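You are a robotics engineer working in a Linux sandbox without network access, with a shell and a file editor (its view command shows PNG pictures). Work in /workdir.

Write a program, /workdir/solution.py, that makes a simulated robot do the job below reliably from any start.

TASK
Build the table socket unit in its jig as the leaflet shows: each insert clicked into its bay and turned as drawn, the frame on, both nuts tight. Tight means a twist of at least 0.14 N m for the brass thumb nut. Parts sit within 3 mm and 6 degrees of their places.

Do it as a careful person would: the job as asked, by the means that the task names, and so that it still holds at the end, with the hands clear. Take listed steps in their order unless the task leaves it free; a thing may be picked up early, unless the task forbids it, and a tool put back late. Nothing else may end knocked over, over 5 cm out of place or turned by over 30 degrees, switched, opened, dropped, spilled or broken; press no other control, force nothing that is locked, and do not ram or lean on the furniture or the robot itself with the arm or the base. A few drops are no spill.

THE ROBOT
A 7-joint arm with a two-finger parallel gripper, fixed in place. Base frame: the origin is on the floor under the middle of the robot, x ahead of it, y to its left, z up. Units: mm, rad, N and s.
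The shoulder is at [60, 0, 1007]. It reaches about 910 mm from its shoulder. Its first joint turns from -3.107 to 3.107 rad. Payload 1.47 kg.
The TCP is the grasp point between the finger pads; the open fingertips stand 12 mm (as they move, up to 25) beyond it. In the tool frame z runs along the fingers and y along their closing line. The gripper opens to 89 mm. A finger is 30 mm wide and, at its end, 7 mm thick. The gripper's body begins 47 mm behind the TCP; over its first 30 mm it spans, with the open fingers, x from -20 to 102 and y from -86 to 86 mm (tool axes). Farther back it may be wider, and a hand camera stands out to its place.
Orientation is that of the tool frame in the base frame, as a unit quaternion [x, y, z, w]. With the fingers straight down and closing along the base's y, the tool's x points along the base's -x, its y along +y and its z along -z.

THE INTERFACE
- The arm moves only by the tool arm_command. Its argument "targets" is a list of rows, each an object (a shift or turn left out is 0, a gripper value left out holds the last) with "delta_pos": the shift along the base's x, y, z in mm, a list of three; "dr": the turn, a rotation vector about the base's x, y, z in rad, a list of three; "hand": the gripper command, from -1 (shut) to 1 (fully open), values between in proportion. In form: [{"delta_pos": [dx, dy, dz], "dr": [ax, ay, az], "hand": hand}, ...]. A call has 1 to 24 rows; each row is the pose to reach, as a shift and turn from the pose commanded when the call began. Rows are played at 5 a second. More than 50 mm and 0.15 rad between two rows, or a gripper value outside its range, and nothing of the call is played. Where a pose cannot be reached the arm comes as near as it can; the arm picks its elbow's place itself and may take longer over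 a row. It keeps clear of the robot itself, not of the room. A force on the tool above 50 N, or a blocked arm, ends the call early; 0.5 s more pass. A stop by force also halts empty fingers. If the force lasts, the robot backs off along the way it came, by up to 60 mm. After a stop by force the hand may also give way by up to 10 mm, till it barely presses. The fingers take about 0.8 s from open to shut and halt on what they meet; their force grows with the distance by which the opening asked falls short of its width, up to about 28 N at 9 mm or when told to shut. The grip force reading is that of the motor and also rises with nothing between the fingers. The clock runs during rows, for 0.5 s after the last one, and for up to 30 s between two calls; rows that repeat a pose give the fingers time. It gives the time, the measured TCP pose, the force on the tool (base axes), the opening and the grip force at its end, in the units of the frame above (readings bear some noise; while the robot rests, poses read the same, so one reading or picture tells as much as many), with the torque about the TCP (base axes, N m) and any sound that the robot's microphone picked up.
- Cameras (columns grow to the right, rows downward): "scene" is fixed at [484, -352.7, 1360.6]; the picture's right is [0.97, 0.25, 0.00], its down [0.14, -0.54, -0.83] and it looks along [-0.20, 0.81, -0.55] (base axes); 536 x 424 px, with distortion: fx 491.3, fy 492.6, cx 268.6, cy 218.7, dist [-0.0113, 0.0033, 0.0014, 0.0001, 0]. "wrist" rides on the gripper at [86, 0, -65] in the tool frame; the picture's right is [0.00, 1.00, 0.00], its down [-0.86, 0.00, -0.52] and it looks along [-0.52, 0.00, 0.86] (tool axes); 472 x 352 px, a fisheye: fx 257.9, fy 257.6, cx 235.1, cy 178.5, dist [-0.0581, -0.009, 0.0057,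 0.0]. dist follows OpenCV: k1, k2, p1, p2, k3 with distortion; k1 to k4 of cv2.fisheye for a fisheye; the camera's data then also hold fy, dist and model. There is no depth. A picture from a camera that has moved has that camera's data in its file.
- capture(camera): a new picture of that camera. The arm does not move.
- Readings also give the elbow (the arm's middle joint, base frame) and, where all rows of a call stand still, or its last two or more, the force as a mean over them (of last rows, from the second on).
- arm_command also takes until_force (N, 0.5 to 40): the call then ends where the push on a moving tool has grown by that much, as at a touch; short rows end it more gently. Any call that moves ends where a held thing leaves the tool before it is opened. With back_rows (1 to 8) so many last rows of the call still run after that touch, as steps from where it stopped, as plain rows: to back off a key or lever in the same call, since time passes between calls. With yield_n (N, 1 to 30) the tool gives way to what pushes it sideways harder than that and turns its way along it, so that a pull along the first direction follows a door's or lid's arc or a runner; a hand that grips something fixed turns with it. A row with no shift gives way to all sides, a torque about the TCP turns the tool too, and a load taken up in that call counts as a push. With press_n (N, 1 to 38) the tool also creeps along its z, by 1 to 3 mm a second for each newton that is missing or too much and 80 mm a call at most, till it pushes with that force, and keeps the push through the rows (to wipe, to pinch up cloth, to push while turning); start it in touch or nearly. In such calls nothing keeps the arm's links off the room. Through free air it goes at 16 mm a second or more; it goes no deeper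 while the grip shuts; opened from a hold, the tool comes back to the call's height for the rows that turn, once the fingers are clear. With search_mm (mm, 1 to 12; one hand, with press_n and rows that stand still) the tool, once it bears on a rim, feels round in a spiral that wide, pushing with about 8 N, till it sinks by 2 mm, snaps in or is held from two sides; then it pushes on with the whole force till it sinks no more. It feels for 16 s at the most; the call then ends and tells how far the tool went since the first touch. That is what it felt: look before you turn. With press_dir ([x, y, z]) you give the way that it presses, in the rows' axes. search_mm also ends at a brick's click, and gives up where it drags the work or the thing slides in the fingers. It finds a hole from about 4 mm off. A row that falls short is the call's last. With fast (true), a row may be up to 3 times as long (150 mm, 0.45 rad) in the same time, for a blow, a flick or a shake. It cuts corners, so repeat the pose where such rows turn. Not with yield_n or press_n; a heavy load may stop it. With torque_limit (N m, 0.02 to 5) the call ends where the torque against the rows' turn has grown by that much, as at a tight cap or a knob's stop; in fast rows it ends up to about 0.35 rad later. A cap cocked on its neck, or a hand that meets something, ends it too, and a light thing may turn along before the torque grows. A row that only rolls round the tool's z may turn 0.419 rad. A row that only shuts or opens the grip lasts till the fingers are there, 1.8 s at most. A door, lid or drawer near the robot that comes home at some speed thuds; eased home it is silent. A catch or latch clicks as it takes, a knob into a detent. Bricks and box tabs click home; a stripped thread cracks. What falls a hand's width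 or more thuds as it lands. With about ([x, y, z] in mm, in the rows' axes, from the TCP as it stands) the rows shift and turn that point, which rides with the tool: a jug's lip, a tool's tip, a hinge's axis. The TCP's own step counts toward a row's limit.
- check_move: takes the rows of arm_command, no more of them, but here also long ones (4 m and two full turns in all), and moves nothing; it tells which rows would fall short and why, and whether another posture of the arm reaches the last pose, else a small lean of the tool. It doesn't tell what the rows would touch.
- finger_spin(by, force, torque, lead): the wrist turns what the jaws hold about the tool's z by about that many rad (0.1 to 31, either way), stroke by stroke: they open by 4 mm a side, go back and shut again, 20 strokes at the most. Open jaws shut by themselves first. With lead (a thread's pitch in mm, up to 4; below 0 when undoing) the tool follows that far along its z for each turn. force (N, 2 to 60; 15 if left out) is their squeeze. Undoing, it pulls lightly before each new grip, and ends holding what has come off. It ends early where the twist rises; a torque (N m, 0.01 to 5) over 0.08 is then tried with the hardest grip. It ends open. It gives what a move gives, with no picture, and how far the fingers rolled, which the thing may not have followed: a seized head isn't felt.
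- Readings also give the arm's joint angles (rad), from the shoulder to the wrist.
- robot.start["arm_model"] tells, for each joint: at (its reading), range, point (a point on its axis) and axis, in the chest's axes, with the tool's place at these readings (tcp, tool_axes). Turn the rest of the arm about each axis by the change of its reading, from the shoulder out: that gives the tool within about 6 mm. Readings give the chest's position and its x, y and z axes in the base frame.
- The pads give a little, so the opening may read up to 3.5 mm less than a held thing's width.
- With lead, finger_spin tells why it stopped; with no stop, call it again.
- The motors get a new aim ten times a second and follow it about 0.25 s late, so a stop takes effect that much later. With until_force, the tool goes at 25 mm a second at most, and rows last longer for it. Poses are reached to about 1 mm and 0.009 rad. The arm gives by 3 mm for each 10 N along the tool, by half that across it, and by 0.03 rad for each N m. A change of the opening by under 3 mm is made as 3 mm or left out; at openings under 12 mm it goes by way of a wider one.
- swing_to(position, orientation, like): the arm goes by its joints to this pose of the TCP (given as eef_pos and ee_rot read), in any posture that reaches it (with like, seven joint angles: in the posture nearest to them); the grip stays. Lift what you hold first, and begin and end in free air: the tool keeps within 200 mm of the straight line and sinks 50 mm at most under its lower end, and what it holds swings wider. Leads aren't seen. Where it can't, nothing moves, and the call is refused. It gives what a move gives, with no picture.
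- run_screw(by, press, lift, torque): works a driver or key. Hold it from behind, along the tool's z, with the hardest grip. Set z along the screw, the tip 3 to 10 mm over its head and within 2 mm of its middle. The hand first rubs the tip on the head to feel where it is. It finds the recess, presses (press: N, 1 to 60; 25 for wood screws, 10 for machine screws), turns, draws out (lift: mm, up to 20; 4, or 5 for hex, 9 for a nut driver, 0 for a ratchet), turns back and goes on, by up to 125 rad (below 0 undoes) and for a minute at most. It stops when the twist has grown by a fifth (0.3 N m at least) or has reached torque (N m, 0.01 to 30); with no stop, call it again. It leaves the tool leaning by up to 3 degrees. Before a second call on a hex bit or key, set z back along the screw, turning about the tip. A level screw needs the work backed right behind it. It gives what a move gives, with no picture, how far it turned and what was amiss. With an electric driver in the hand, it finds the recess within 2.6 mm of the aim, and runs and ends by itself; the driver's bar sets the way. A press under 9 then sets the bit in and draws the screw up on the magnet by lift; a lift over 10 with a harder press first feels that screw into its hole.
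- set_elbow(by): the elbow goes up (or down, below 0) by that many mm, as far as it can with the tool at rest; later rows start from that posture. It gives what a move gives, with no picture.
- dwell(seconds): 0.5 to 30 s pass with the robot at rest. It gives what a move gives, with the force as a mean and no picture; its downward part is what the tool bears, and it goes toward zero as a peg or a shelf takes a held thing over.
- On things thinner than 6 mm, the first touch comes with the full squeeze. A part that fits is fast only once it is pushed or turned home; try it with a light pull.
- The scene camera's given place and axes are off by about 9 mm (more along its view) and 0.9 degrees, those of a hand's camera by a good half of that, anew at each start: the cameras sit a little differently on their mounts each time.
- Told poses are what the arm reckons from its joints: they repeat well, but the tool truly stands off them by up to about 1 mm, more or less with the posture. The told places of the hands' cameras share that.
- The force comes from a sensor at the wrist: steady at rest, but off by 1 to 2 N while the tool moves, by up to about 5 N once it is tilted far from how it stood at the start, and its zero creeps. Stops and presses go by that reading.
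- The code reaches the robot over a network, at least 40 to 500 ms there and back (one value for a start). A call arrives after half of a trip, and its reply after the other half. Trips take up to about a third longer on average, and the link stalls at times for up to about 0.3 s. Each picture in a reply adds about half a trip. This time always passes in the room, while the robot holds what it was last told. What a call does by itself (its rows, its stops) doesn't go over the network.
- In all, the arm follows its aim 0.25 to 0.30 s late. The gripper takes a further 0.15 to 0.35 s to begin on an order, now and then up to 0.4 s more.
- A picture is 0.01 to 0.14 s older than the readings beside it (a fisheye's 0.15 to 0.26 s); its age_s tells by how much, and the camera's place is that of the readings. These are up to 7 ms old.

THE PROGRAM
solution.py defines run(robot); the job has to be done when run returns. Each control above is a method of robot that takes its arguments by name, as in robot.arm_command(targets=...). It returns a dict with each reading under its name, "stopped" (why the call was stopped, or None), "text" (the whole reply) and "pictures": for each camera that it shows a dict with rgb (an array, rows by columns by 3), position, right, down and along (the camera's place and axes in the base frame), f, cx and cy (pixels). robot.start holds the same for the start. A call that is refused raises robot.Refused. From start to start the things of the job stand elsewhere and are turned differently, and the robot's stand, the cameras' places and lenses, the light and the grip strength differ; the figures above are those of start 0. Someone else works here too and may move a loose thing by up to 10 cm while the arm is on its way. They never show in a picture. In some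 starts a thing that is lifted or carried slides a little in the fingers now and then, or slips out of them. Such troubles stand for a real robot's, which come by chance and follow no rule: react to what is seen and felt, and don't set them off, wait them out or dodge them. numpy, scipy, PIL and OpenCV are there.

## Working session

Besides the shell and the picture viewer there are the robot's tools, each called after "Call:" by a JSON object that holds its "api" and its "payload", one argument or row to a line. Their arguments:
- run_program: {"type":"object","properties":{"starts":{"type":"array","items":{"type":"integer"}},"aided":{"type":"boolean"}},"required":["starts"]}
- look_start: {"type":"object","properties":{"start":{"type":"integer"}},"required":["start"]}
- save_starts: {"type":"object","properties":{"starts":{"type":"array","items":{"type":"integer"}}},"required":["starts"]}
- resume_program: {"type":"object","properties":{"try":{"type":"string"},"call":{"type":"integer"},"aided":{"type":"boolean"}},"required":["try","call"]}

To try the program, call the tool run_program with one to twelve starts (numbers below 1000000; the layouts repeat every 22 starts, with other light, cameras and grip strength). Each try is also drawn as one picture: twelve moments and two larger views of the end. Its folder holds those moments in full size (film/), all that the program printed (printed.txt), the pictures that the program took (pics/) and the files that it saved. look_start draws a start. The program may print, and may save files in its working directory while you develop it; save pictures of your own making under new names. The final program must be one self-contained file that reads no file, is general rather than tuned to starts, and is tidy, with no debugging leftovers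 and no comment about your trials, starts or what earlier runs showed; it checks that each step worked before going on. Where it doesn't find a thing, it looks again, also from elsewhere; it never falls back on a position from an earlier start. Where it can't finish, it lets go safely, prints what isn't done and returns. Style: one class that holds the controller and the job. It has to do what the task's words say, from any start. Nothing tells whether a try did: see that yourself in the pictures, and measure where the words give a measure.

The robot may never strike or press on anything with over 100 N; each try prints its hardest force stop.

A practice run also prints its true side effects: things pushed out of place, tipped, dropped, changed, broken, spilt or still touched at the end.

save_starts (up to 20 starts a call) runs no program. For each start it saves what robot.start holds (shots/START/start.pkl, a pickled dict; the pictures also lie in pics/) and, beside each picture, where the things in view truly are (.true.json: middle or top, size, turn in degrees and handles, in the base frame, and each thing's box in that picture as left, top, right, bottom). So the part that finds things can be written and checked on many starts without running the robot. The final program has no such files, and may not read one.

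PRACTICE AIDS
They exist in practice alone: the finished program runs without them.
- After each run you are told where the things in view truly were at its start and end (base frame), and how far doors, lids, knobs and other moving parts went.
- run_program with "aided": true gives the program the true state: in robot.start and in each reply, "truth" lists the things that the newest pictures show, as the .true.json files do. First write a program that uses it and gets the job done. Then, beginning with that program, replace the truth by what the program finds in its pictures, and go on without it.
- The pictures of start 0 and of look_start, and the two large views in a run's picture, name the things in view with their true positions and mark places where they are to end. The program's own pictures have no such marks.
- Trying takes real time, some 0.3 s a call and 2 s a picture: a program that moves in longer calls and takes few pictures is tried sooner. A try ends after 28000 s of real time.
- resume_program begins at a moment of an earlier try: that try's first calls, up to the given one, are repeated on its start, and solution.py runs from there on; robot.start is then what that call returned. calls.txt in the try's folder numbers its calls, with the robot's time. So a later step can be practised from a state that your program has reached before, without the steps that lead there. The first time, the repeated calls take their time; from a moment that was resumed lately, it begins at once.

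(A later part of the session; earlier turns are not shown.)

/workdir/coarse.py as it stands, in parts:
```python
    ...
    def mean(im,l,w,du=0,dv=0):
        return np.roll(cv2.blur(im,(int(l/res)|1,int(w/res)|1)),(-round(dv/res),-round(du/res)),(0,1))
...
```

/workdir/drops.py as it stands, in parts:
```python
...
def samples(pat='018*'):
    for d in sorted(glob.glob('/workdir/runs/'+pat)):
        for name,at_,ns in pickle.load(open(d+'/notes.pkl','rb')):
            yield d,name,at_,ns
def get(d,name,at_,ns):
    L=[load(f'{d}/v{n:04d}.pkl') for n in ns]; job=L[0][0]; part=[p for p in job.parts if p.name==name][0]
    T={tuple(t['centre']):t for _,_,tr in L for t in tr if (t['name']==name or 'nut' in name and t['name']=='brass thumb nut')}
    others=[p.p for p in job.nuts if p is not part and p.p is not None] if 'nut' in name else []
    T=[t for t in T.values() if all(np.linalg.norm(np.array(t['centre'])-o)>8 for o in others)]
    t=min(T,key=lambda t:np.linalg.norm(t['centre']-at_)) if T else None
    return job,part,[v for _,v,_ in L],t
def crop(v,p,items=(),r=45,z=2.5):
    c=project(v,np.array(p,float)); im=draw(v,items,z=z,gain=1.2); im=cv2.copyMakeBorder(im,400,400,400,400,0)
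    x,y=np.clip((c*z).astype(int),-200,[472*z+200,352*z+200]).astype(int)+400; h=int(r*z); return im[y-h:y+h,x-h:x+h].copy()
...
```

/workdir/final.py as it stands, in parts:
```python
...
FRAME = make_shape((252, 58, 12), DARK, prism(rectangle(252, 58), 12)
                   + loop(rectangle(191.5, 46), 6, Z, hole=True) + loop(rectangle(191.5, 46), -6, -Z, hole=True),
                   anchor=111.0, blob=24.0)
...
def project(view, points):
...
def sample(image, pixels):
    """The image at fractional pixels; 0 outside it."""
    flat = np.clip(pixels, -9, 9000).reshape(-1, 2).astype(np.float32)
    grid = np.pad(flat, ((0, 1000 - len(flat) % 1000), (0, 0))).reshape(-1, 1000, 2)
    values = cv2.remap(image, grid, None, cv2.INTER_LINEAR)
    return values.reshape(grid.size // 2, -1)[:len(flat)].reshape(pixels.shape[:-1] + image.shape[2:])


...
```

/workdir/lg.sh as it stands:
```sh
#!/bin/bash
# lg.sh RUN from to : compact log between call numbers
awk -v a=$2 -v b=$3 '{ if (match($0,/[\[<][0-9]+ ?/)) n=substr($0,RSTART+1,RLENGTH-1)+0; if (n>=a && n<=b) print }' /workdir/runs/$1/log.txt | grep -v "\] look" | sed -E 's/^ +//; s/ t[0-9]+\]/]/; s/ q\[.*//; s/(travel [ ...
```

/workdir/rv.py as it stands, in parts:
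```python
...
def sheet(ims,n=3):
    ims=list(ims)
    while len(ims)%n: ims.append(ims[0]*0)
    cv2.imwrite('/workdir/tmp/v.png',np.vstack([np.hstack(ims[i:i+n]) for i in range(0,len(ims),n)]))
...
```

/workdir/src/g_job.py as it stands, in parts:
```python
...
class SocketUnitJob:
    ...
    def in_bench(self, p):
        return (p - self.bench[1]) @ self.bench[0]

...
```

Call:
{"api": "run_program", "payload": {
  "starts": [22,23,24,25,26,27,28,29,30,31],
  "aided": true
}}

```text
start 22: the program ran to its end; ended at 1189 s after 461 calls; force stops 0; side effects: none; picture: runs/019_start22/film.png
truly, at the start (base frame, mm): face frame middle [317.0, 392.0, 746.0], turned -51.0 degrees; white mains insert middle [381.0, 590.0, 756.0], turned -27.0 degrees; black charging insert middle [433.0, 212.0, 751.0], turned 129.0 degrees; blue network insert middle [145.0, 591.0, 751.0], turned 77.0 degrees; yellow video insert middle [107.0, 484.0, 751.0], turned 145.0 degrees; green audio insert middle [243.0, 669.0, 751.0], turned -10.0 degrees; red mains insert middle [618.0, 213.0, 756.0], turned 65.0 degrees; brass thumb nut middle [473.0, 504.0, 747.0], turned 134.0 degrees; brass thumb nut middle [511.0, 310.0, 747.0], turned -140.0 degrees; nut board middle [559.0, 339.0, 747.0], turned -45.0 degrees; socket housing middle [364.0, 491.0, 773.0], turned -45.0 degrees; leaflet middle [573.0, 639.0, 873.0], turned -44.0 degrees; leaking brown cell middle [725.0, 88.0, 762.0], turned -45.0 degrees; cell rest middle [725.0, 88.0, 750.0], turned -45.0 degrees
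truly, at the end (base frame, mm): face frame middle [364.0, 492.0, 785.0], turned 135.0 degrees; white mains insert middle [313.0, 543.0, 775.0], turned 135.0 degrees; black charging insert middle [338.0, 517.0, 775.0], turned -45.0 degrees; blue network insert middle [355.0, 500.0, 775.0], turned -45.0 degrees; yellow video insert middle [373.0, 483.0, 775.0], turned -45.0 degrees; green audio insert middle [390.0, 465.0, 775.0], turned -45.0 degrees; red mains insert middle [415.0, 440.0, 775.0], turned -45.0 degrees; brass thumb nut middle [443.0, 412.0, 798.0], turned 144.0 degrees; brass thumb nut middle [285.0, 571.0, 798.0], turned -140.0 degrees; socket housing middle [364.0, 491.0, 773.0], turned -45.0 degrees; nut board middle [559.0, 339.0, 747.0], turned -45.0 degrees; leaflet middle [573.0, 639.0, 873.0], turned -44.0 degrees
red mains insert: fitted
white mains insert: fitted
blue network insert: fitted
black charging insert: fitted
green audio insert: fitted
yellow video insert: fitted
face frame: fitted
left thumb nut: fitted
right thumb nut: fitted
The socket unit is built.
clock 1189.3 calls 461 cpu 49

start 23: the program ran to its end; ended at 1269 s after 542 calls; force stops 0; side effects: none; picture: runs/019_start23/film.png
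truly, at the start (base frame, mm): face frame middle [347.0, 188.0, 746.0], turned 130.0 degrees; white mains insert middle [386.0, 283.0, 756.0], turned -121.0 degrees; black charging insert middle [581.0, 126.0, 751.0], turned 44.0 degrees; blue network insert middle [343.0, 638.0, 751.0], turned 74.0 degrees; yellow video insert middle [392.0, 551.0, 751.0], turned -33.0 degrees; green audio insert middle [536.0, 389.0, 751.0], turned -140.0 degrees; red mains insert middle [620.0, 306.0, 756.0], turned -110.0 degrees; brass thumb nut middle [510.0, 24.0, 747.0], turned 3.0 degrees; brass thumb nut middle [705.0, 236.0, 747.0], turned 135.0 degrees; socket housing middle [470.0, 315.0, 773.0], turned -45.0 degrees
truly, at the end (base frame, mm): face frame middle [471.0, 314.0, 785.0], turned 135.0 degrees; white mains insert middle [419.0, 366.0, 775.0], turned -45.0 degrees; black charging insert middle [444.0, 340.0, 775.0], turned -45.0 degrees; blue network insert middle [462.0, 323.0, 775.0], turned -45.0 degrees; yellow video insert middle [479.0, 306.0, 775.0], turned -45.0 degrees; green audio insert middle [496.0, 288.0, 775.0], turned -45.0 degrees; red mains insert middle [521.0, 263.0, 775.0], turned -45.0 degrees; brass thumb nut middle [391.0, 393.0, 798.0], turned -98.0 degrees; brass thumb nut middle [549.0, 235.0, 798.0], turned 174.0 degrees; socket housing middle [470.0, 314.0, 773.0], turned -45.0 degrees; nut board middle [665.0, 163.0, 747.0], turned -45.0 degrees; leaflet middle [738.0, 398.0, 873.0], turned -43.0 degrees
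red mains insert: fitted
white mains insert: fitted
blue network insert: fitted
black charging insert: fitted
green audio insert: fitted
yellow video insert: fitted
face frame: fitted
left thumb nut: fitted
right thumb nut: fitted
The socket unit is built.
clock 1269.2 calls 542 cpu 49

start 24: the program ran to its end; ended at 1341 s after 515 calls; force stops 0; side effects: none; picture: runs/019_start24/film.png
truly, at the start (base frame, mm): face frame middle [492.0, 168.0, 746.0], turned -93.0 degrees; white mains insert middle [645.0, 373.0, 756.0], turned 171.0 degrees; black charging insert middle [477.0, -174.0, 751.0], turned 167.0 degrees; blue network insert middle [740.0, 357.0, 751.0], turned -25.0 degrees; yellow video insert middle [737.0, 473.0, 751.0], turned -122.0 degrees; green audio insert middle [542.0, 352.0, 751.0], turned 125.0 degrees; red mains insert middle [550.0, -108.0, 756.0], turned 159.0 degrees; brass thumb nut middle [722.0, 150.0, 747.0], turned 28.0 degrees; brass thumb nut middle [729.0, 62.0, 747.0], turned -171.0 degrees
truly, at the end (base frame, mm): face frame middle [655.0, 141.0, 785.0], turned -90.0 degrees; white mains insert middle [655.0, 213.0, 775.0], turned -90.0 degrees; black charging insert middle [655.0, 177.0, 775.0], turned -90.0 degrees; blue network insert middle [655.0, 153.0, 775.0], turned -90.0 degrees; yellow video insert middle [655.0, 128.0, 775.0], turned -90.0 degrees; green audio insert middle [655.0, 104.0, 775.0], turned -90.0 degrees; red mains insert middle [655.0, 68.0, 775.0], turned -90.0 degrees; brass thumb nut middle [655.0, 253.0, 798.0], turned 41.0 degrees; brass thumb nut middle [655.0, 29.0, 798.0], turned -163.0 degrees; socket housing middle [655.0, 141.0, 773.0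], turned -90.0 degrees; nut board middle [685.0, -105.0, 747.0], turned -90.0 degrees; leaflet middle [911.0, 232.0, 873.0], turned -91.0 degrees
red mains insert: fitted
white mains insert: fitted
blue network insert: fitted
black charging insert: fitted
green audio insert: fitted
yellow video insert: fitted
face frame: fitted
left thumb nut: fitted
right thumb nut: fitted
The socket unit is built.
clock 1340.8 calls 515 cpu 49

start 25: the program ran to its end; ended at 1410 s after 502 calls; force stops 0; side effects: none; picture: runs/019_start25/film.png
truly, at the start (base frame, mm): face frame middle [285.0, 282.0, 746.0], turned -77.0 degrees; white mains insert middle [99.0, 414.0, 756.0], turned -62.0 degrees; black charging insert middle [494.0, 151.0, 751.0], turned -53.0 degrees; blue network insert middle [191.0, 444.0, 751.0], turned -73.0 degrees; yellow video insert middle [372.0, 678.0, 751.0], turned -121.0 degrees; green audio insert middle [266.0, 556.0, 751.0], turned -76.0 degrees; red mains insert middle [717.0, 171.0, 756.0], turned 119.0 degrees; brass thumb nut middle [588.0, 188.0, 755.0], turned -106.0 degrees; brass thumb nut middle [468.0, 442.0, 747.0], turned -48.0 degrees; nut board middle [556.0, 199.0, 747.0], turned -48.0 degrees; leaking brown cell middle [760.0, -18.0, 762.0], turned -45.0 degrees; cell rest middle [760.0, -18.0, 750.0], turned -45.0 degrees; socket housing middle [400.0, 385.0, 773.0], turned -45.0 degrees
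truly, at the end (base frame, mm): face frame middle [400.0, 384.0, 785.0], turned -45.0 degrees; white mains insert middle [348.0, 436.0, 775.0], turned 135.0 degrees; black charging insert middle [374.0, 411.0, 775.0], turned -45.0 degrees; blue network insert middle [391.0, 394.0, 775.0], turned -45.0 degrees; yellow video insert middle [408.0, 376.0, 775.0], turned -45.0 degrees; green audio insert middle [425.0, 359.0, 775.0], turned -45.0 degrees; red mains insert middle [451.0, 334.0, 775.0], turned -45.0 degrees; brass thumb nut middle [320.0, 464.0, 798.0], turned -50.0 degrees; brass thumb nut middle [479.0, 306.0, 798.0], turned 102.0 degrees; socket housing middle [400.0, 385.0, 773.0], turned -45.0 degrees; nut board middle [556.0, 199.0, 747.0], turned -48.0 degrees; leaflet middle [662.0, 485.0, 873.0], turned -42.0 degrees
red mains insert: fitted
white mains insert: fitted
blue network insert: fitted
black charging insert: fitted
green audio insert: fitted
yellow video insert: fitted
face frame: fitted
left thumb nut: fitted
right thumb nut: fitted
The socket unit is built.
clock 1409.7 calls 502 cpu 49

start 26: the program ran to its end; ended at 1374 s after 594 calls; force stops 0; side effects: none; picture: runs/019_start26/film.png
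truly, at the start (base frame, mm): face frame middle [363.0, 412.0, 746.0], turned -46.0 degrees; white mains insert middle [317.0, 351.0, 756.0], turned 162.0 degrees; black charging insert middle [514.0, 269.0, 751.0], turned -44.0 degrees; blue network insert middle [247.0, 616.0, 751.0], turned -72.0 degrees; yellow video insert middle [303.0, 684.0, 751.0], turned -156.0 degrees; green audio insert middle [347.0, 618.0, 751.0], turned -151.0 degrees; red mains insert middle [692.0, 154.0, 756.0], turned -30.0 degrees; brass thumb nut middle [491.0, 539.0, 747.0], turned 80.0 degrees; brass thumb nut middle [480.0, 164.0, 747.0], turned -17.0 degrees; socket housing middle [470.0, 456.0, 773.0], turned -45.0 degrees
truly, at the end (base frame, mm): face frame middle [470.0, 457.0, 785.0], turned 135.0 degrees; white mains insert middle [419.0, 508.0, 775.0], turned -45.0 degrees; black charging insert middle [444.0, 482.0, 775.0], turned -45.0 degrees; blue network insert middle [461.0, 465.0, 775.0], turned -46.0 degrees; yellow video insert middle [478.0, 448.0, 775.0], turned -45.0 degrees; green audio insert middle [496.0, 430.0, 775.0], turned -45.0 degrees; red mains insert middle [521.0, 405.0, 775.0], turned 135.0 degrees; brass thumb nut middle [549.0, 377.0, 798.0], turned -130.0 degrees; brass thumb nut middle [391.0, 536.0, 798.0], turned 115.0 degrees; socket housing middle [470.0, 456.0, 773.0], turned -45.0 degrees; nut board middle [665.0, 304.0, 747.0], turned -45.0 degrees; leaflet middle [616.0, 621.0, 873.0], turned -39.0 degrees
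red mains insert: fitted
white mains insert: fitted
blue network insert: fitted
black charging insert: fitted
green audio insert: fitted
yellow video insert: fitted
face frame: fitted
left thumb nut: fitted
right thumb nut: fitted
The socket unit is built.
clock 1373.7 calls 594 cpu 57

start 27: the program ran to its end; ended at 1379 s after 470 calls; force stops 0; side effects: none; picture: runs/019_start27/film.png
truly, at the start (base frame, mm): face frame middle [342.0, 438.0, 746.0], turned -48.0 degrees; white mains insert middle [207.0, 763.0, 756.0], turned -44.0 degrees; black charging insert middle [427.0, 226.0, 751.0], turned 167.0 degrees; blue network insert middle [246.0, 644.0, 751.0], turned -138.0 degrees; yellow video insert middle [257.0, 395.0, 751.0], turned -152.0 degrees; green audio insert middle [149.0, 629.0, 751.0], turned -9.0 degrees; red mains insert middle [508.0, 305.0, 756.0], turned -32.0 degrees; brass thumb nut middle [492.0, 601.0, 747.0], turned -76.0 degrees; brass thumb nut middle [574.0, 454.0, 747.0], turned -9.0 degrees; socket housing middle [435.0, 491.0, 773.0], turned -45.0 degrees
truly, at the end (base frame, mm): face frame middle [434.0, 492.0, 785.0], turned 135.0 degrees; white mains insert middle [383.0, 543.0, 775.0], turned -45.0 degrees; black charging insert middle [409.0, 518.0, 775.0], turned -45.0 degrees; blue network insert middle [426.0, 500.0, 775.0], turned -45.0 degrees; yellow video insert middle [443.0, 483.0, 775.0], turned -45.0 degrees; green audio insert middle [461.0, 466.0, 775.0], turned -45.0 degrees; red mains insert middle [486.0, 441.0, 775.0], turned -45.0 degrees; brass thumb nut middle [514.0, 413.0, 798.0], turned -13.0 degrees; brass thumb nut middle [355.0, 571.0, 798.0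], turned 9.0 degrees; socket housing middle [435.0, 492.0, 773.0], turned -45.0 degrees; nut board middle [629.0, 339.0, 747.0], turned -45.0 degrees; leaflet middle [613.0, 697.0, 873.0], turned -43.0 degrees
red mains insert: fitted
white mains insert: fitted
blue network insert: fitted
black charging insert: fitted
green audio insert: fitted
yellow video insert: fitted
face frame: fitted
left thumb nut: fitted
right thumb nut: fitted
The socket unit is built.
clock 1378.8 calls 470 cpu 50

start 28: the program ran to its end; ended at 1366 s after 536 calls; force stops 0; side effects: none; picture: runs/019_start28/film.png
truly, at the start (base frame, mm): face frame middle [407.0, 314.0, 746.0], turned -23.0 degrees; white mains insert middle [226.0, 636.0, 756.0], turned -4.0 degrees; black charging insert middle [563.0, 179.0, 751.0], turned -63.0 degrees; blue network insert middle [330.0, 690.0, 751.0], turned 80.0 degrees; yellow video insert middle [534.0, 525.0, 751.0], turned -50.0 degrees; green audio insert middle [150.0, 550.0, 751.0], turned 96.0 degrees; red mains insert middle [687.0, 380.0, 756.0], turned 57.0 degrees; brass thumb nut middle [590.0, 446.0, 747.0], turned 79.0 degrees; brass thumb nut middle [527.0, 347.0, 747.0], turned -72.0 degrees; socket housing middle [435.0, 491.0, 773.0], turned -45.0 degrees
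truly, at the end (base frame, mm): face frame middle [435.0, 492.0, 785.0], turned 135.0 degrees; white mains insert middle [384.0, 543.0, 775.0], turned 135.0 degrees; black charging insert middle [409.0, 518.0, 775.0], turned -45.0 degrees; blue network insert middle [426.0, 500.0, 775.0], turned -45.0 degrees; yellow video insert middle [443.0, 483.0, 775.0], turned -45.0 degrees; green audio insert middle [461.0, 466.0, 775.0], turned -45.0 degrees; red mains insert middle [486.0, 440.0, 775.0], turned 135.0 degrees; brass thumb nut middle [514.0, 412.0, 798.0], turned -31.0 degrees; brass thumb nut middle [356.0, 571.0, 798.0], turned -68.0 degrees; socket housing middle [435.0, 492.0, 773.0], turned -45.0 degrees; nut board middle [629.0, 339.0, 747.0], turned -45.0 degrees; leaflet middle [645.0, 645.0, 873.0], turned -49.0 degrees
red mains insert: fitted
white mains insert: fitted
blue network insert: fitted
black charging insert: fitted
green audio insert: fitted
yellow video insert: fitted
face frame: fitted
left thumb nut: fitted
right thumb nut: fitted
The socket unit is built.
clock 1365.6 calls 536 cpu 55

start 29: the program ran to its end; ended at 1077 s after 495 calls; force stops 0; side effects: none; picture: runs/019_start29/film.png
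truly, at the start (base frame, mm): face frame middle [460.0, 276.0, 746.0], turned -115.0 degrees; white mains insert middle [704.0, 300.0, 756.0], turned -178.0 degrees; black charging insert middle [685.0, 182.0, 751.0], turned -119.0 degrees; blue network insert middle [640.0, 475.0, 751.0], turned -120.0 degrees; yellow video insert middle [511.0, 465.0, 751.0], turned 179.0 degrees; green audio insert middle [690.0, 402.0, 751.0], turned 56.0 degrees; red mains insert middle [465.0, 94.0, 756.0], turned 66.0 degrees; brass thumb nut middle [696.0, 11.0, 747.0], turned -147.0 degrees; brass thumb nut middle [745.0, -36.0, 747.0], turned 103.0 degrees; socket housing middle [605.0, 240.0, 773.0], turned -90.0 degrees; nut board middle [635.0, -5.0, 747.0], turned -90.0 degrees
truly, at the end (base frame, mm): face frame middle [605.0, 240.0, 785.0], turned -90.0 degrees; white mains insert middle [605.0, 313.0, 775.0], turned 90.0 degrees; black charging insert middle [605.0, 277.0, 775.0], turned -90.0 degrees; blue network insert middle [605.0, 252.0, 775.0], turned -90.0 degrees; yellow video insert middle [605.0, 228.0, 775.0], turned -90.0 degrees; green audio insert middle [605.0, 203.0, 775.0], turned -90.0 degrees; red mains insert middle [605.0, 168.0, 775.0], turned 90.0 degrees; brass thumb nut middle [661.0, 137.0, 751.0], turned -31.0 degrees; brass thumb nut middle [745.0, -36.0, 747.0], turned 103.0 degrees; nut board middle [635.0, -5.0, 747.0], turned -90.0 degrees; leaking brown cell middle [575.0, -300.0, 762.0], turned -90.0 degrees; cell rest middle [575.0, -300.0, 750.0], turned -90.0 degrees; socket housing middle [605.0, 240.0, 773.0], turned -90.0 degrees
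red mains insert: fitted
white mains insert: fitted
blue network insert: fitted
black charging insert: fitted
green audio insert: fitted
yellow video insert: fitted
face frame: fitted
Stopping: the left thumb nut is not to be seen
Not done: left thumb nut, right thumb nut
clock 1076.4 calls 495 cpu 57

start 30: the program ran to its end; ended at 1206 s after 444 calls; force stops 0; side effects: none; picture: runs/019_start30/film.png
truly, at the start (base frame, mm): face frame middle [326.0, 208.0, 746.0], turned 129.0 degrees; white mains insert middle [472.0, 454.0, 756.0], turned -61.0 degrees; black charging insert middle [645.0, 222.0, 751.0], turned 119.0 degrees; blue network insert middle [132.0, 570.0, 751.0], turned -93.0 degrees; yellow video insert middle [16.0, 505.0, 751.0], turned -67.0 degrees; green audio insert middle [209.0, 543.0, 751.0], turned -130.0 degrees; red mains insert middle [367.0, 571.0, 756.0], turned 9.0 degrees; brass thumb nut middle [508.0, 387.0, 747.0], turned -60.0 degrees; brass thumb nut middle [406.0, 270.0, 747.0], turned -58.0 degrees; nut board middle [559.0, 269.0, 747.0], turned -45.0 degrees; socket housing middle [364.0, 421.0, 773.0], turned -45.0 degrees
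truly, at the end (base frame, mm): face frame middle [364.0, 421.0, 785.0], turned -45.0 degrees; white mains insert middle [313.0, 472.0, 775.0], turned -45.0 degrees; black charging insert middle [338.0, 446.0, 775.0], turned -45.0 degrees; blue network insert middle [355.0, 429.0, 775.0], turned -45.0 degrees; yellow video insert middle [373.0, 412.0, 775.0], turned -45.0 degrees; green audio insert middle [390.0, 394.0, 775.0], turned -45.0 degrees; red mains insert middle [415.0, 369.0, 775.0], turned 135.0 degrees; brass thumb nut middle [443.0, 341.0, 798.0], turned -17.0 degrees; brass thumb nut middle [285.0, 500.0, 798.0], turned -68.0 degrees; socket housing middle [364.0, 420.0, 773.0], turned -45.0 degrees; nut board middle [559.0, 269.0, 747.0], turned -45.0 degrees; leaflet middle [572.0, 586.0, 873.0], turned -47.0 degrees
red mains insert: fitted
white mains insert: fitted
blue network insert: fitted
black charging insert: fitted
green audio insert: fitted
yellow video insert: fitted
face frame: fitted
left thumb nut: fitted
right thumb nut: fitted
The socket unit is built.
clock 1206.1 calls 444 cpu 45

start 31: the program ran to its end; ended at 1305 s after 518 calls; force stops 0; side effects: none; picture: runs/019_start31/film.png
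truly, at the start (base frame, mm): face frame middle [299.0, 377.0, 746.0], turned -35.0 degrees; white mains insert middle [262.0, 287.0, 756.0], turned -131.0 degrees; black charging insert middle [463.0, 199.0, 751.0], turned -128.0 degrees; blue network insert middle [276.0, 728.0, 751.0], turned 118.0 degrees; yellow video insert middle [211.0, 540.0, 751.0], turned -105.0 degrees; green audio insert middle [402.0, 586.0, 751.0], turned -146.0 degrees; red mains insert middle [698.0, 329.0, 756.0], turned 148.0 degrees; brass thumb nut middle [696.0, 188.0, 747.0], turned -164.0 degrees; brass thumb nut middle [567.0, 215.0, 747.0], turned -117.0 degrees; nut board middle [629.0, 269.0, 747.0], turned -45.0 degrees; leaking brown cell middle [796.0, 18.0, 762.0], turned -45.0 degrees; socket housing middle [435.0, 421.0, 773.0], turned -45.0 degrees
truly, at the end (base frame, mm): face frame middle [434.0, 421.0, 785.0], turned -45.0 degrees; white mains insert middle [383.0, 472.0, 775.0], turned -45.0 degrees; black charging insert middle [408.0, 447.0, 775.0], turned -45.0 degrees; blue network insert middle [426.0, 429.0, 775.0], turned -45.0 degrees; yellow video insert middle [443.0, 412.0, 775.0], turned -45.0 degrees; green audio insert middle [460.0, 395.0, 775.0], turned -45.0 degrees; red mains insert middle [485.0, 369.0, 775.0], turned 135.0 degrees; brass thumb nut middle [513.0, 342.0, 798.0], turned 135.0 degrees; brass thumb nut middle [355.0, 500.0, 798.0], turned -65.0 degrees; socket housing middle [434.0, 421.0, 773.0], turned -45.0 degrees; nut board middle [629.0, 269.0, 747.0], turned -45.0 degrees; leaflet middle [573.0, 658.0, 873.0], turned -43.0 degrees
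red mains insert: fitted
white mains insert: fitted
blue network insert: fitted
black charging insert: fitted
green audio insert: fitted
yellow video insert: fitted
face frame: fitted
left thumb nut: fitted
right thumb nut: fitted
The socket unit is built.
clock 1304.7 calls 518 cpu 55
```

```bash
cd /workdir; cp solution.py tmp/sol_019.py; cat > st.sh <<'E'
#!/bin/bash
for d in runs/$1; do l=$d/log.txt; echo "$d picks $(grep -cE 'pick .*-> True' $l) failed $(grep -cE 'pick .*-> False' $l) drops $(grep -c 'left the tool' $l) thud $(grep -c thud $l) lower $(grep -c lower_into $l) search $(grep -c '] search' $l) straighten $(grep -c straighten $l) room $(grep -c make_room $l) holdF $(grep -c 'check_hold -> False' $l) touch $(grep '] touch' $l | sed 's/.*-> //' | tr -d '\n')"; done
E
chmod +x st.sh; ./st.sh '019*'; grep -n "left the tool" runs/019*/log.txt | cut -c1-200
```

```text
runs/019_start22 picks 15 failed 1 drops 1 thud 0 lower 9 search 0 straighten 0 room 0 holdF 0 touch 0.89 -0.10 -0.20 -0.30 -0.40 
runs/019_start23 picks 20 failed 1 drops 3 thud 0 lower 9 search 0 straighten 0 room 0 holdF 0 touch 1.53 -0.21 -0.31 -0.41 -0.31 
runs/019_start24 picks 19 failed 0 drops 3 thud 0 lower 9 search 0 straighten 0 room 0 holdF 0 touch 0.29 -0.34 -0.44 -0.44 -0.44 
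runs/019_start25 picks 17 failed 0 drops 2 thud 0 lower 9 search 0 straighten 0 room 0 holdF 0 touch -0.12 -0.14 -0.14 -0.24 -0.44 
runs/019_start26 picks 23 failed 0 drops 5 thud 0 lower 9 search 0 straighten 0 room 0 holdF 2 touch 0.54 -0.01 0.09 -0.11 -0.11 
runs/019_start27 picks 16 failed 0 drops 1 thud 0 lower 9 search 0 straighten 0 room 0 holdF 0 touch 0.45 -0.25 -0.35 -0.25 -0.45 
runs/019_start28 picks 20 failed 0 drops 3 thud 0 lower 9 search 0 straighten 0 room 0 holdF 1 touch 0.37 -0.21 -0.41 -0.21 -0.41 
runs/019_start29 picks 17 failed 1 drops 4 thud 0 lower 7 search 0 straighten 0 room 0 holdF 0 touch 0.58 0.01 0.11 
runs/019_start30 picks 15 failed 0 drops 1 thud 0 lower 9 search 0 straighten 0 room 0 holdF 0 touch -0.22 0.06 -0.04 0.06 -0.34 
runs/019_start31 picks 18 failed 0 drops 2 thud 0 lower 9 search 1 straighten 0 room 0 holdF 0 touch -0.44 0.00 0.10 -0.10 -0.10 
runs/019_start22/log.txt:85:     <114 arm_command> [310.3, 540.3, 816.7] [-0.6, -0.1, 1.1] 30.7 ['stopped in row 2: the held thing left the tool; the commanded pose is now the measured one']
runs/019_start23/log.txt:75:     <101 arm_command> [417.9, 365.5, 815.4] [0.1, -0.2, 0.1] 30.4 ['stopped in row 2: the held thing left the tool; the commanded pose is now the measured one']
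runs/019_start23/log.txt:212:     <274 arm_command> [567.9, 74.5, 836.5] [0.0, -0.5, -0.3] 0.0 ['stopped in row 4: the held thing left the tool; the commanded pose is now the measured one']
runs/019_start23/log.txt:225:     <286 arm_command> [439.7, 231.7, 854.1] [0.3, -0.3, 0.1] 0.0 ['stopped in row 22: the held thing left the tool; the commanded pose is now the measured one']
runs/019_start24/log.txt:74:     <103 arm_command> [650.0, 212.7, 816.2] [-1.2, 0.1, 1.0] 30.8 ['stopped in row 2: the held thing left the tool; the commanded pose is now the measured one']
runs/019_start24/log.txt:104:     <139 arm_command> [641.8, 382.9, 825.0] [-0.6, -0.4, 1.2] 8.7 ['stopped in row 19: the held thing left the tool; the commanded pose is now the measured one']
runs/019_start24/log.txt:295:     <387 arm_command> [574.8, 150.4, 850.6] [-0.2, 0.4, 0.1] 0.0 ['stopped in row 4: the held thing left the tool; the commanded pose is now the measured one']
runs/019_start25/log.txt:56:     <71 arm_command> [447.6, 331.1, 815.4] [-0.5, -0.5, 1.0] 30.0 ['stopped in row 2: the held thing left the tool; the commanded pose is now the measured one']
runs/019_start25/log.txt:77:     <106 arm_command> [345.9, 434.6, 815.3] [-0.3, -0.8, 0.8] 29.6 ['stopped in row 2: the held thing left the tool; the commanded pose is now the measured one']
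runs/019_start26/log.txt:55:     <72 arm_command> [518.2, 401.6, 816.8] [-0.3, -0.6, 1.2] 30.8 ['stopped in row 2: the held thing left the tool; the commanded pose is now the measured one']
runs/019_start26/log.txt:75:     <103 arm_command> [419.2, 508.5, 816.6] [0.3, 0.0, 1.7] 30.4 ['stopped in row 2: the held thing left the tool; the commanded pose is now the measured one']
runs/019_start26/log.txt:195:     <258 arm_command> [339.9, 641.0, 821.9] [0.0, 0.0, 0.0] 34.3 ['stopped in row 18: the held thing left the tool; the commanded pose is now the measured one']
runs/019_start26/log.txt:314:     <399 arm_command> [246.3, 571.7, 838.4] [0.6, 0.2, 0.4] 0.0 ['stopped in row 8: the held thing left the tool; the commanded pose is now the measured one']
runs/019_start26/log.txt:398:     <505 arm_command> [354.8, 487.7, 846.0] [0.5, 0.7, -0.1] 0.0 ['stopped in row 22: the held thing left the tool; the commanded pose is now the measured one']
runs/019_start27/log.txt:55:     <66 arm_command> [486.6, 440.2, 816.6] [-1.6, -0.9, 2.2] 25.1 ['stopped in row 2: the held thing left the tool; the commanded pose is now the measured one']
runs/019_start28/log.txt:72:     <85 arm_command> [485.8, 440.3, 816.2] [0.4, 0.2, 1.0] 29.6 ['stopped in row 2: the held thing left the tool; the commanded pose is now the measured one']
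runs/019_start28/log.txt:92:     <116 arm_command> [382.8, 543.0, 816.1] [0.6, 0.5, 1.0] 31.6 ['stopped in row 2: the held thing left the tool; the commanded pose is now the measured one']
runs/019_start28/log.txt:364:     <467 arm_command> [406.2, 407.1, 831.3] [0.9, -0.2, 0.3] 0.0 ['stopped in row 11: the held thing left the tool; the commanded pose is now the measured one']
runs/019_start29/log.txt:49:     <58 arm_command> [486.1, 119.9, 840.8] [-0.3, 0.0, 0.4] 23.9 ['stopped in row 7: the held thing left the tool; the commanded pose is now the measured one']
runs/019_start29/log.txt:73:     <87 arm_command> [602.1, 165.9, 815.8] [0.0, 0.2, 0.5] 28.8 ['stopped in row 2: the held thing left the tool; the commanded pose is now the measured one']
runs/019_start29/log.txt:111:     <138 arm_command> [605.0, 313.9, 815.6] [-0.7, -0.3, 0.6] 28.1 ['stopped in row 2: the held thing left the tool; the commanded pose is now the measured one']
runs/019_start29/log.txt:355:     <463 arm_command> [691.1, 137.6, 827.8] [-0.7, 0.3, 0.6] 0.0 ['stopped in row 11: the held thing left the tool; the commanded pose is now the measured one']
runs/019_start30/log.txt:75:     <99 arm_command> [313.2, 472.1, 816.3] [-0.9, -0.7, 1.6] 30.4 ['stopped in row 2: the held thing left the tool; the commanded pose is now the measured one']
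runs/019_start31/log.txt:71:     <87 arm_command> [486.7, 368.8, 815.8] [0.1, -0.6, 0.4] 30.4 ['stopped in row 2: the held thing left the tool; the commanded pose is now the measured one']
runs/019_start31/log.txt:106:     <132 arm_command> [382.7, 471.4, 816.0] [0.2, -1.0, 0.7] 30.1 ['stopped in row 2: the held thing left the tool; the commanded pose is now the measured one']
```

```bash
cd /workdir && for x in 23:274 23:286 24:139 24:387 26:258 26:399 26:505 28:467 29:58 29:463; do s=${x%:*}; n=${x#*:}; echo "== $x"; W=150 ./lg.sh 019_start$s $((n-2)) $((n+6)) | grep -E "pick|left the|locate|travel.*False|check_hold" | cut -c1-150; done; grep -h check_hold runs/019*/log.txt | sed 's/^ *//' | cut -c1-120 | grep False
```

```text
== 23:274
[273] pick green fit(239.7 -100.0 48.1|-155.6 0.0)o38.02074863530709 -> True at(238.8 -99.5 48.8|-155.5 -0.5) F[0.1, -0.3, 0.0] w22.8
<274 arm_command> [567.9, 74.5, 836.5] [0.0, -0.5, -0.3] 0.0 ['stopped in row 4: the held thing left the tool; the commanded pose is now the measured 
[275] travel (36.9 0.1 114.8|90.0 0.0) -> False at(239.4 -99.9 97.3|-155.5 -0.6) F[0.0, -0.5, -0.1] w88.7
[278] locate green -> None green [239.9 -98.5 16. ] z[ 0. -0. 1.] y[-0.91 -0.42 0. ] s0.87 read=True
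== 23:286
[285] pick green fit(239.9 -98.5 48.2|-155.5 0.0)o38.01492135651276 -> True at(239.5 -98.5 48.2|-155.3 -0.4) F[-0.3, -0.2, -0.4] w22.4
<286 arm_command> [439.7, 231.7, 854.1] [0.3, -0.3, 0.1] 0.0 ['stopped in row 22: the held thing left the tool; the commanded pose is now the measured
[287] travel (36.9 -0.2 114.2|90.0 -0.0) -> False at(37.0 -79.4 114.8|89.8 0.3) F[-0.2, -0.1, -0.1] w88.7
[290] locate green -> None green [ 20.4 -63.4 10.9] z[-0.67 0.75 0. ] y[-0.75 -0.67 -0. ] s0.57 read=False
== 24:139
[138] pick blue tip(-207.0 25.7 31.2|20.4 -35.0)o61.00644903356586 -> True at(-207.2 25.3 31.2|20.1 -34.8) F[-0.6, 0.4, 0.0] w45.2
<139 arm_command> [641.8, 382.9, 825.0] [-0.6, -0.4, 1.2] 8.7 ['stopped in row 19: the held thing left the tool; the commanded pose is now the measure
[140] travel (-248.6 -18.4 84.0|65.1 55.0) -> False at(-242.4 -12.7 84.4|59.4 43.6) F[-0.8, -0.3, 0.6] w88.9
[143] locate blue -> None blue [-220.9 15.6 10.9] z[-0.63 -0.78 -0. ] y[ 0.78 -0.63 -0. ] s0.65 read=False
== 24:387
[385] pick yellow fit(-240.1 -0.6 48.2|-31.8 0.0)o38.02235337262942 -> True at(-240.7 -1.4 48.5|-32.2 0.1) F[-0.4, 0.5, 0.7] w22.4
<387 arm_command> [574.8, 150.4, 850.6] [-0.2, 0.4, 0.1] 0.0 ['stopped in row 4: the held thing left the tool; the commanded pose is now the measured 
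[388] travel (12.3 0.1 114.5|90.0 -0.0) -> False at(-10.3 -79.9 110.5|65.4 0.2) F[-0.3, 0.5, 0.3] w88.9
[391] locate yellow -> None yellow [-23.6 -79.6 16. ] z[-0. -0. 1.] y[0.62 0.79 0. ] s0.93 read=True
== 26:258
[257] pick green tip(-205.6 13.0 31.3|-106.4 -35.0)o61.00337389466864 -> True at(-205.8 15.6 30.9|-106.1 -34.9) F[0.1, 0.0, -0.3] w44.8
<258 arm_command> [339.9, 641.0, 821.9] [0.0, 0.0, 0.0] 34.3 ['stopped in row 18: the held thing left the tool; the commanded pose is now the measured
[259] travel (-250.3 -77.1 84.0|58.9 55.0) -> False at(-222.8 38.0 81.3|-179.8 -1.0) F[0.2, 0.0, 0.1] w88.9
[262] locate green -> None green [-229.2 14.9 15.9] z[-0. -0. -1.] y[ 1. 0.07 -0. ] s0.87 read=True
== 26:399
[398] pick yellow fit(-240.3 18.8 47.4|-29.3 0.0)o38.00551627189638 -> True at(-240.1 19.2 47.1|-28.7 0.3) F[0.7, 0.1, 0.2] w22.4
<399 arm_command> [246.3, 571.7, 838.4] [0.6, 0.2, 0.4] 0.0 ['stopped in row 8: the held thing left the tool; the commanded pose is now the measured o
[400] travel (12.3 0.2 113.9|90.0 0.2) -> False at(-239.9 -77.3 97.7|-28.6 0.3) F[0.7, 0.2, 0.2] w88.9
== 26:505
[504] pick left fit(214.3 -198.6 29.2|30.1 0.0)o38.0 -> True at(215.1 -199.1 29.5|30.0 0.1) F[0.7, 0.7, 0.6] w22.0
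<505 arm_command> [354.8, 487.7, 846.0] [0.5, 0.7, -0.1] 0.0 ['stopped in row 22: the held thing left the tool; the commanded pose is now the measured
[506] travel (-113.1 0.1 106.5|136.4 0.0) -> False at(-103.8 -59.9 105.7|136.2 -0.2) F[0.6, 0.7, 0.1] w88.5
[509] locate left -> None left [-105. -65.1 7. ] z[ 0. -0. 1.] y[ 0.11 -0.99 -0. ] s0.87 read=True
== 28:467
[466] pick left fit(167.1 -35.8 29.1|150.0 0.0)o38.0 -> True at(166.3 -36.0 29.0|150.1 0.1) F[0.7, 0.0, 0.4] w21.9
<467 arm_command> [406.2, 407.1, 831.3] [0.9, -0.2, 0.3] 0.0 ['stopped in row 11: the held thing left the tool; the commanded pose is now the measured
[468] travel (-113.2 0.6 106.0|111.5 -0.0) -> False at(39.7 -79.1 91.2|132.7 -0.0) F[0.7, -0.3, 0.2] w88.7
== 29:58
[57] pick red fit(147.0 -139.3 45.4|156.0 0.0)o61.01778333677028 -> True at(146.9 -139.0 46.4|155.2 -0.1) F[-0.1, 0.1, 0.1] w44.8
<58 arm_command> [486.1, 119.9, 840.8] [-0.3, 0.0, 0.4] 23.9 ['stopped in row 7: the held thing left the tool; the commanded pose is now the measured 
[59] travel (72.5 0.0 112.6|-180.0 0.0) -> False at(121.1 -118.5 101.5|164.1 -0.2) F[-0.2, 0.0, -0.1] w88.7
== 29:463
[462] pick left fit(229.4 92.4 29.2|-179.8 0.0)o38.0 -> True at(228.8 92.6 28.6|179.7 0.3) F[-0.8, 0.0, 0.9] w22.0
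<463 arm_command> [691.1, 137.6, 827.8] [-0.7, 0.3, 0.6] 0.0 ['stopped in row 11: the held thing left the tool; the commanded pose is now the measured
[464] travel (-113.0 0.2 105.6|87.0 0.0) -> False at(103.0 86.5 88.6|145.8 0.3) F[-0.7, 0.0, 0.7] w88.7
[447 t838] check_hold -> False share 0.76 pitch 1.9 slide [1.15 0.   6.23] load [-15.97   0.    24.21]
[519 t964] check_hold -> False share 0.80 pitch 0.0 slide [-0.02  0.    3.2 ] load [-0.68  0.   24.94]
[411 t845] check_hold -> False share 0.72 pitch 0.9 slide [-0.9   0.    4.04] load [-17.81   0.    22.85]
```

```bash
cd /workdir && python - <<'E'
from drops import *
ims=[]
for s in samples():
    job,part,V,t=get(*s)
    if t and part.shape.grey:
        c=np.array(t['centre'],float); b=job.in_bench(c)
        pts=c+np.array(list(product((-6,0,6),repeat=3)))
        if part.shape is FRAME: continue
        tn=[np.log((sample(v.tone,project(v,pts))+1)/np.median(v.tone[v.bare],0)).mean(1) for v in V]
        print(s[0][-7:],s[1][:5],b.round(),t['tilt'],[np.percentile(x,[10,50,90]).round(1).tolist() for x in tn])
    if t and ('white' in s[1] or 'blue' in s[1]) and s[0][-1] in '902':
        ims+= [crop(v,t['centre'],r=60,z=1.8) for v in V]
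sheet(ims,8)
E
```

```text
start10 white [-122.   72.   22.] 21 [[-0.2, -0.1, 0.3], [-0.2, 0.1, 0.2], [-0.2, -0.0, 0.2], [-0.3, -0.1, -0.0]]
start10 black [ 110. -105.   11.] 90 [[-1.0, -1.0, -1.0], [-0.5, -0.4, -0.3], [-0.7, -0.6, -0.6], [-1.2, -0.9, -0.8]]
start12 white [-72.  59.  18.] 7 [[-0.2, 0.3, 0.3], [-0.1, 0.1, 0.2], [-0.3, 0.1, 0.4], [-0.2, 0.1, 0.5]]
start12 black [ 287. -104.   15.] 180 [[-1.3, -1.2, -1.0], [-1.3, -1.2, -0.8], [-4.7, -4.7, -4.7], [-1.2, -0.8, -0.7]]
_start4 white [-106.   64.   15.] 0 [[-0.3, 0.1, 0.2], [-0.2, 0.1, 0.3], [-0.1, 0.1, 0.4], [-0.1, 0.1, 0.3]]
_start4 black [198. -29.  10.] 90 [[-1.0, -0.7, -0.6], [-0.9, -0.7, -0.7], [-0.7, -0.7, -0.7], [-0.5, -0.4, -0.4]]
_start5 white [-160.   73.   15.] 0 [[-0.1, 0.1, 0.3], [-0.2, -0.0, 0.2], [-0.2, -0.0, 0.1], [0.2, 0.3, 0.3]]
_start5 black [ 116. -155.   10.] 90 [[-1.5, -1.1, -0.9], [-1.2, -0.8, -0.7], [-0.9, -0.8, -0.8], [-0.5, -0.5, -0.5]]
_start9 white [-100.   63.   24.] 27 [[-0.3, 0.1, 0.2], [-0.1, 0.1, 0.2], [-0.1, 0.1, 0.3], [0.3, 0.3, 0.4]]
_start9 black [190. -18.  11.] 90 [[-0.7, -0.6, -0.6], [-0.8, -0.7, -0.7], [-0.7, -0.6, -0.5], [-1.1, -0.8, -0.6]]
```

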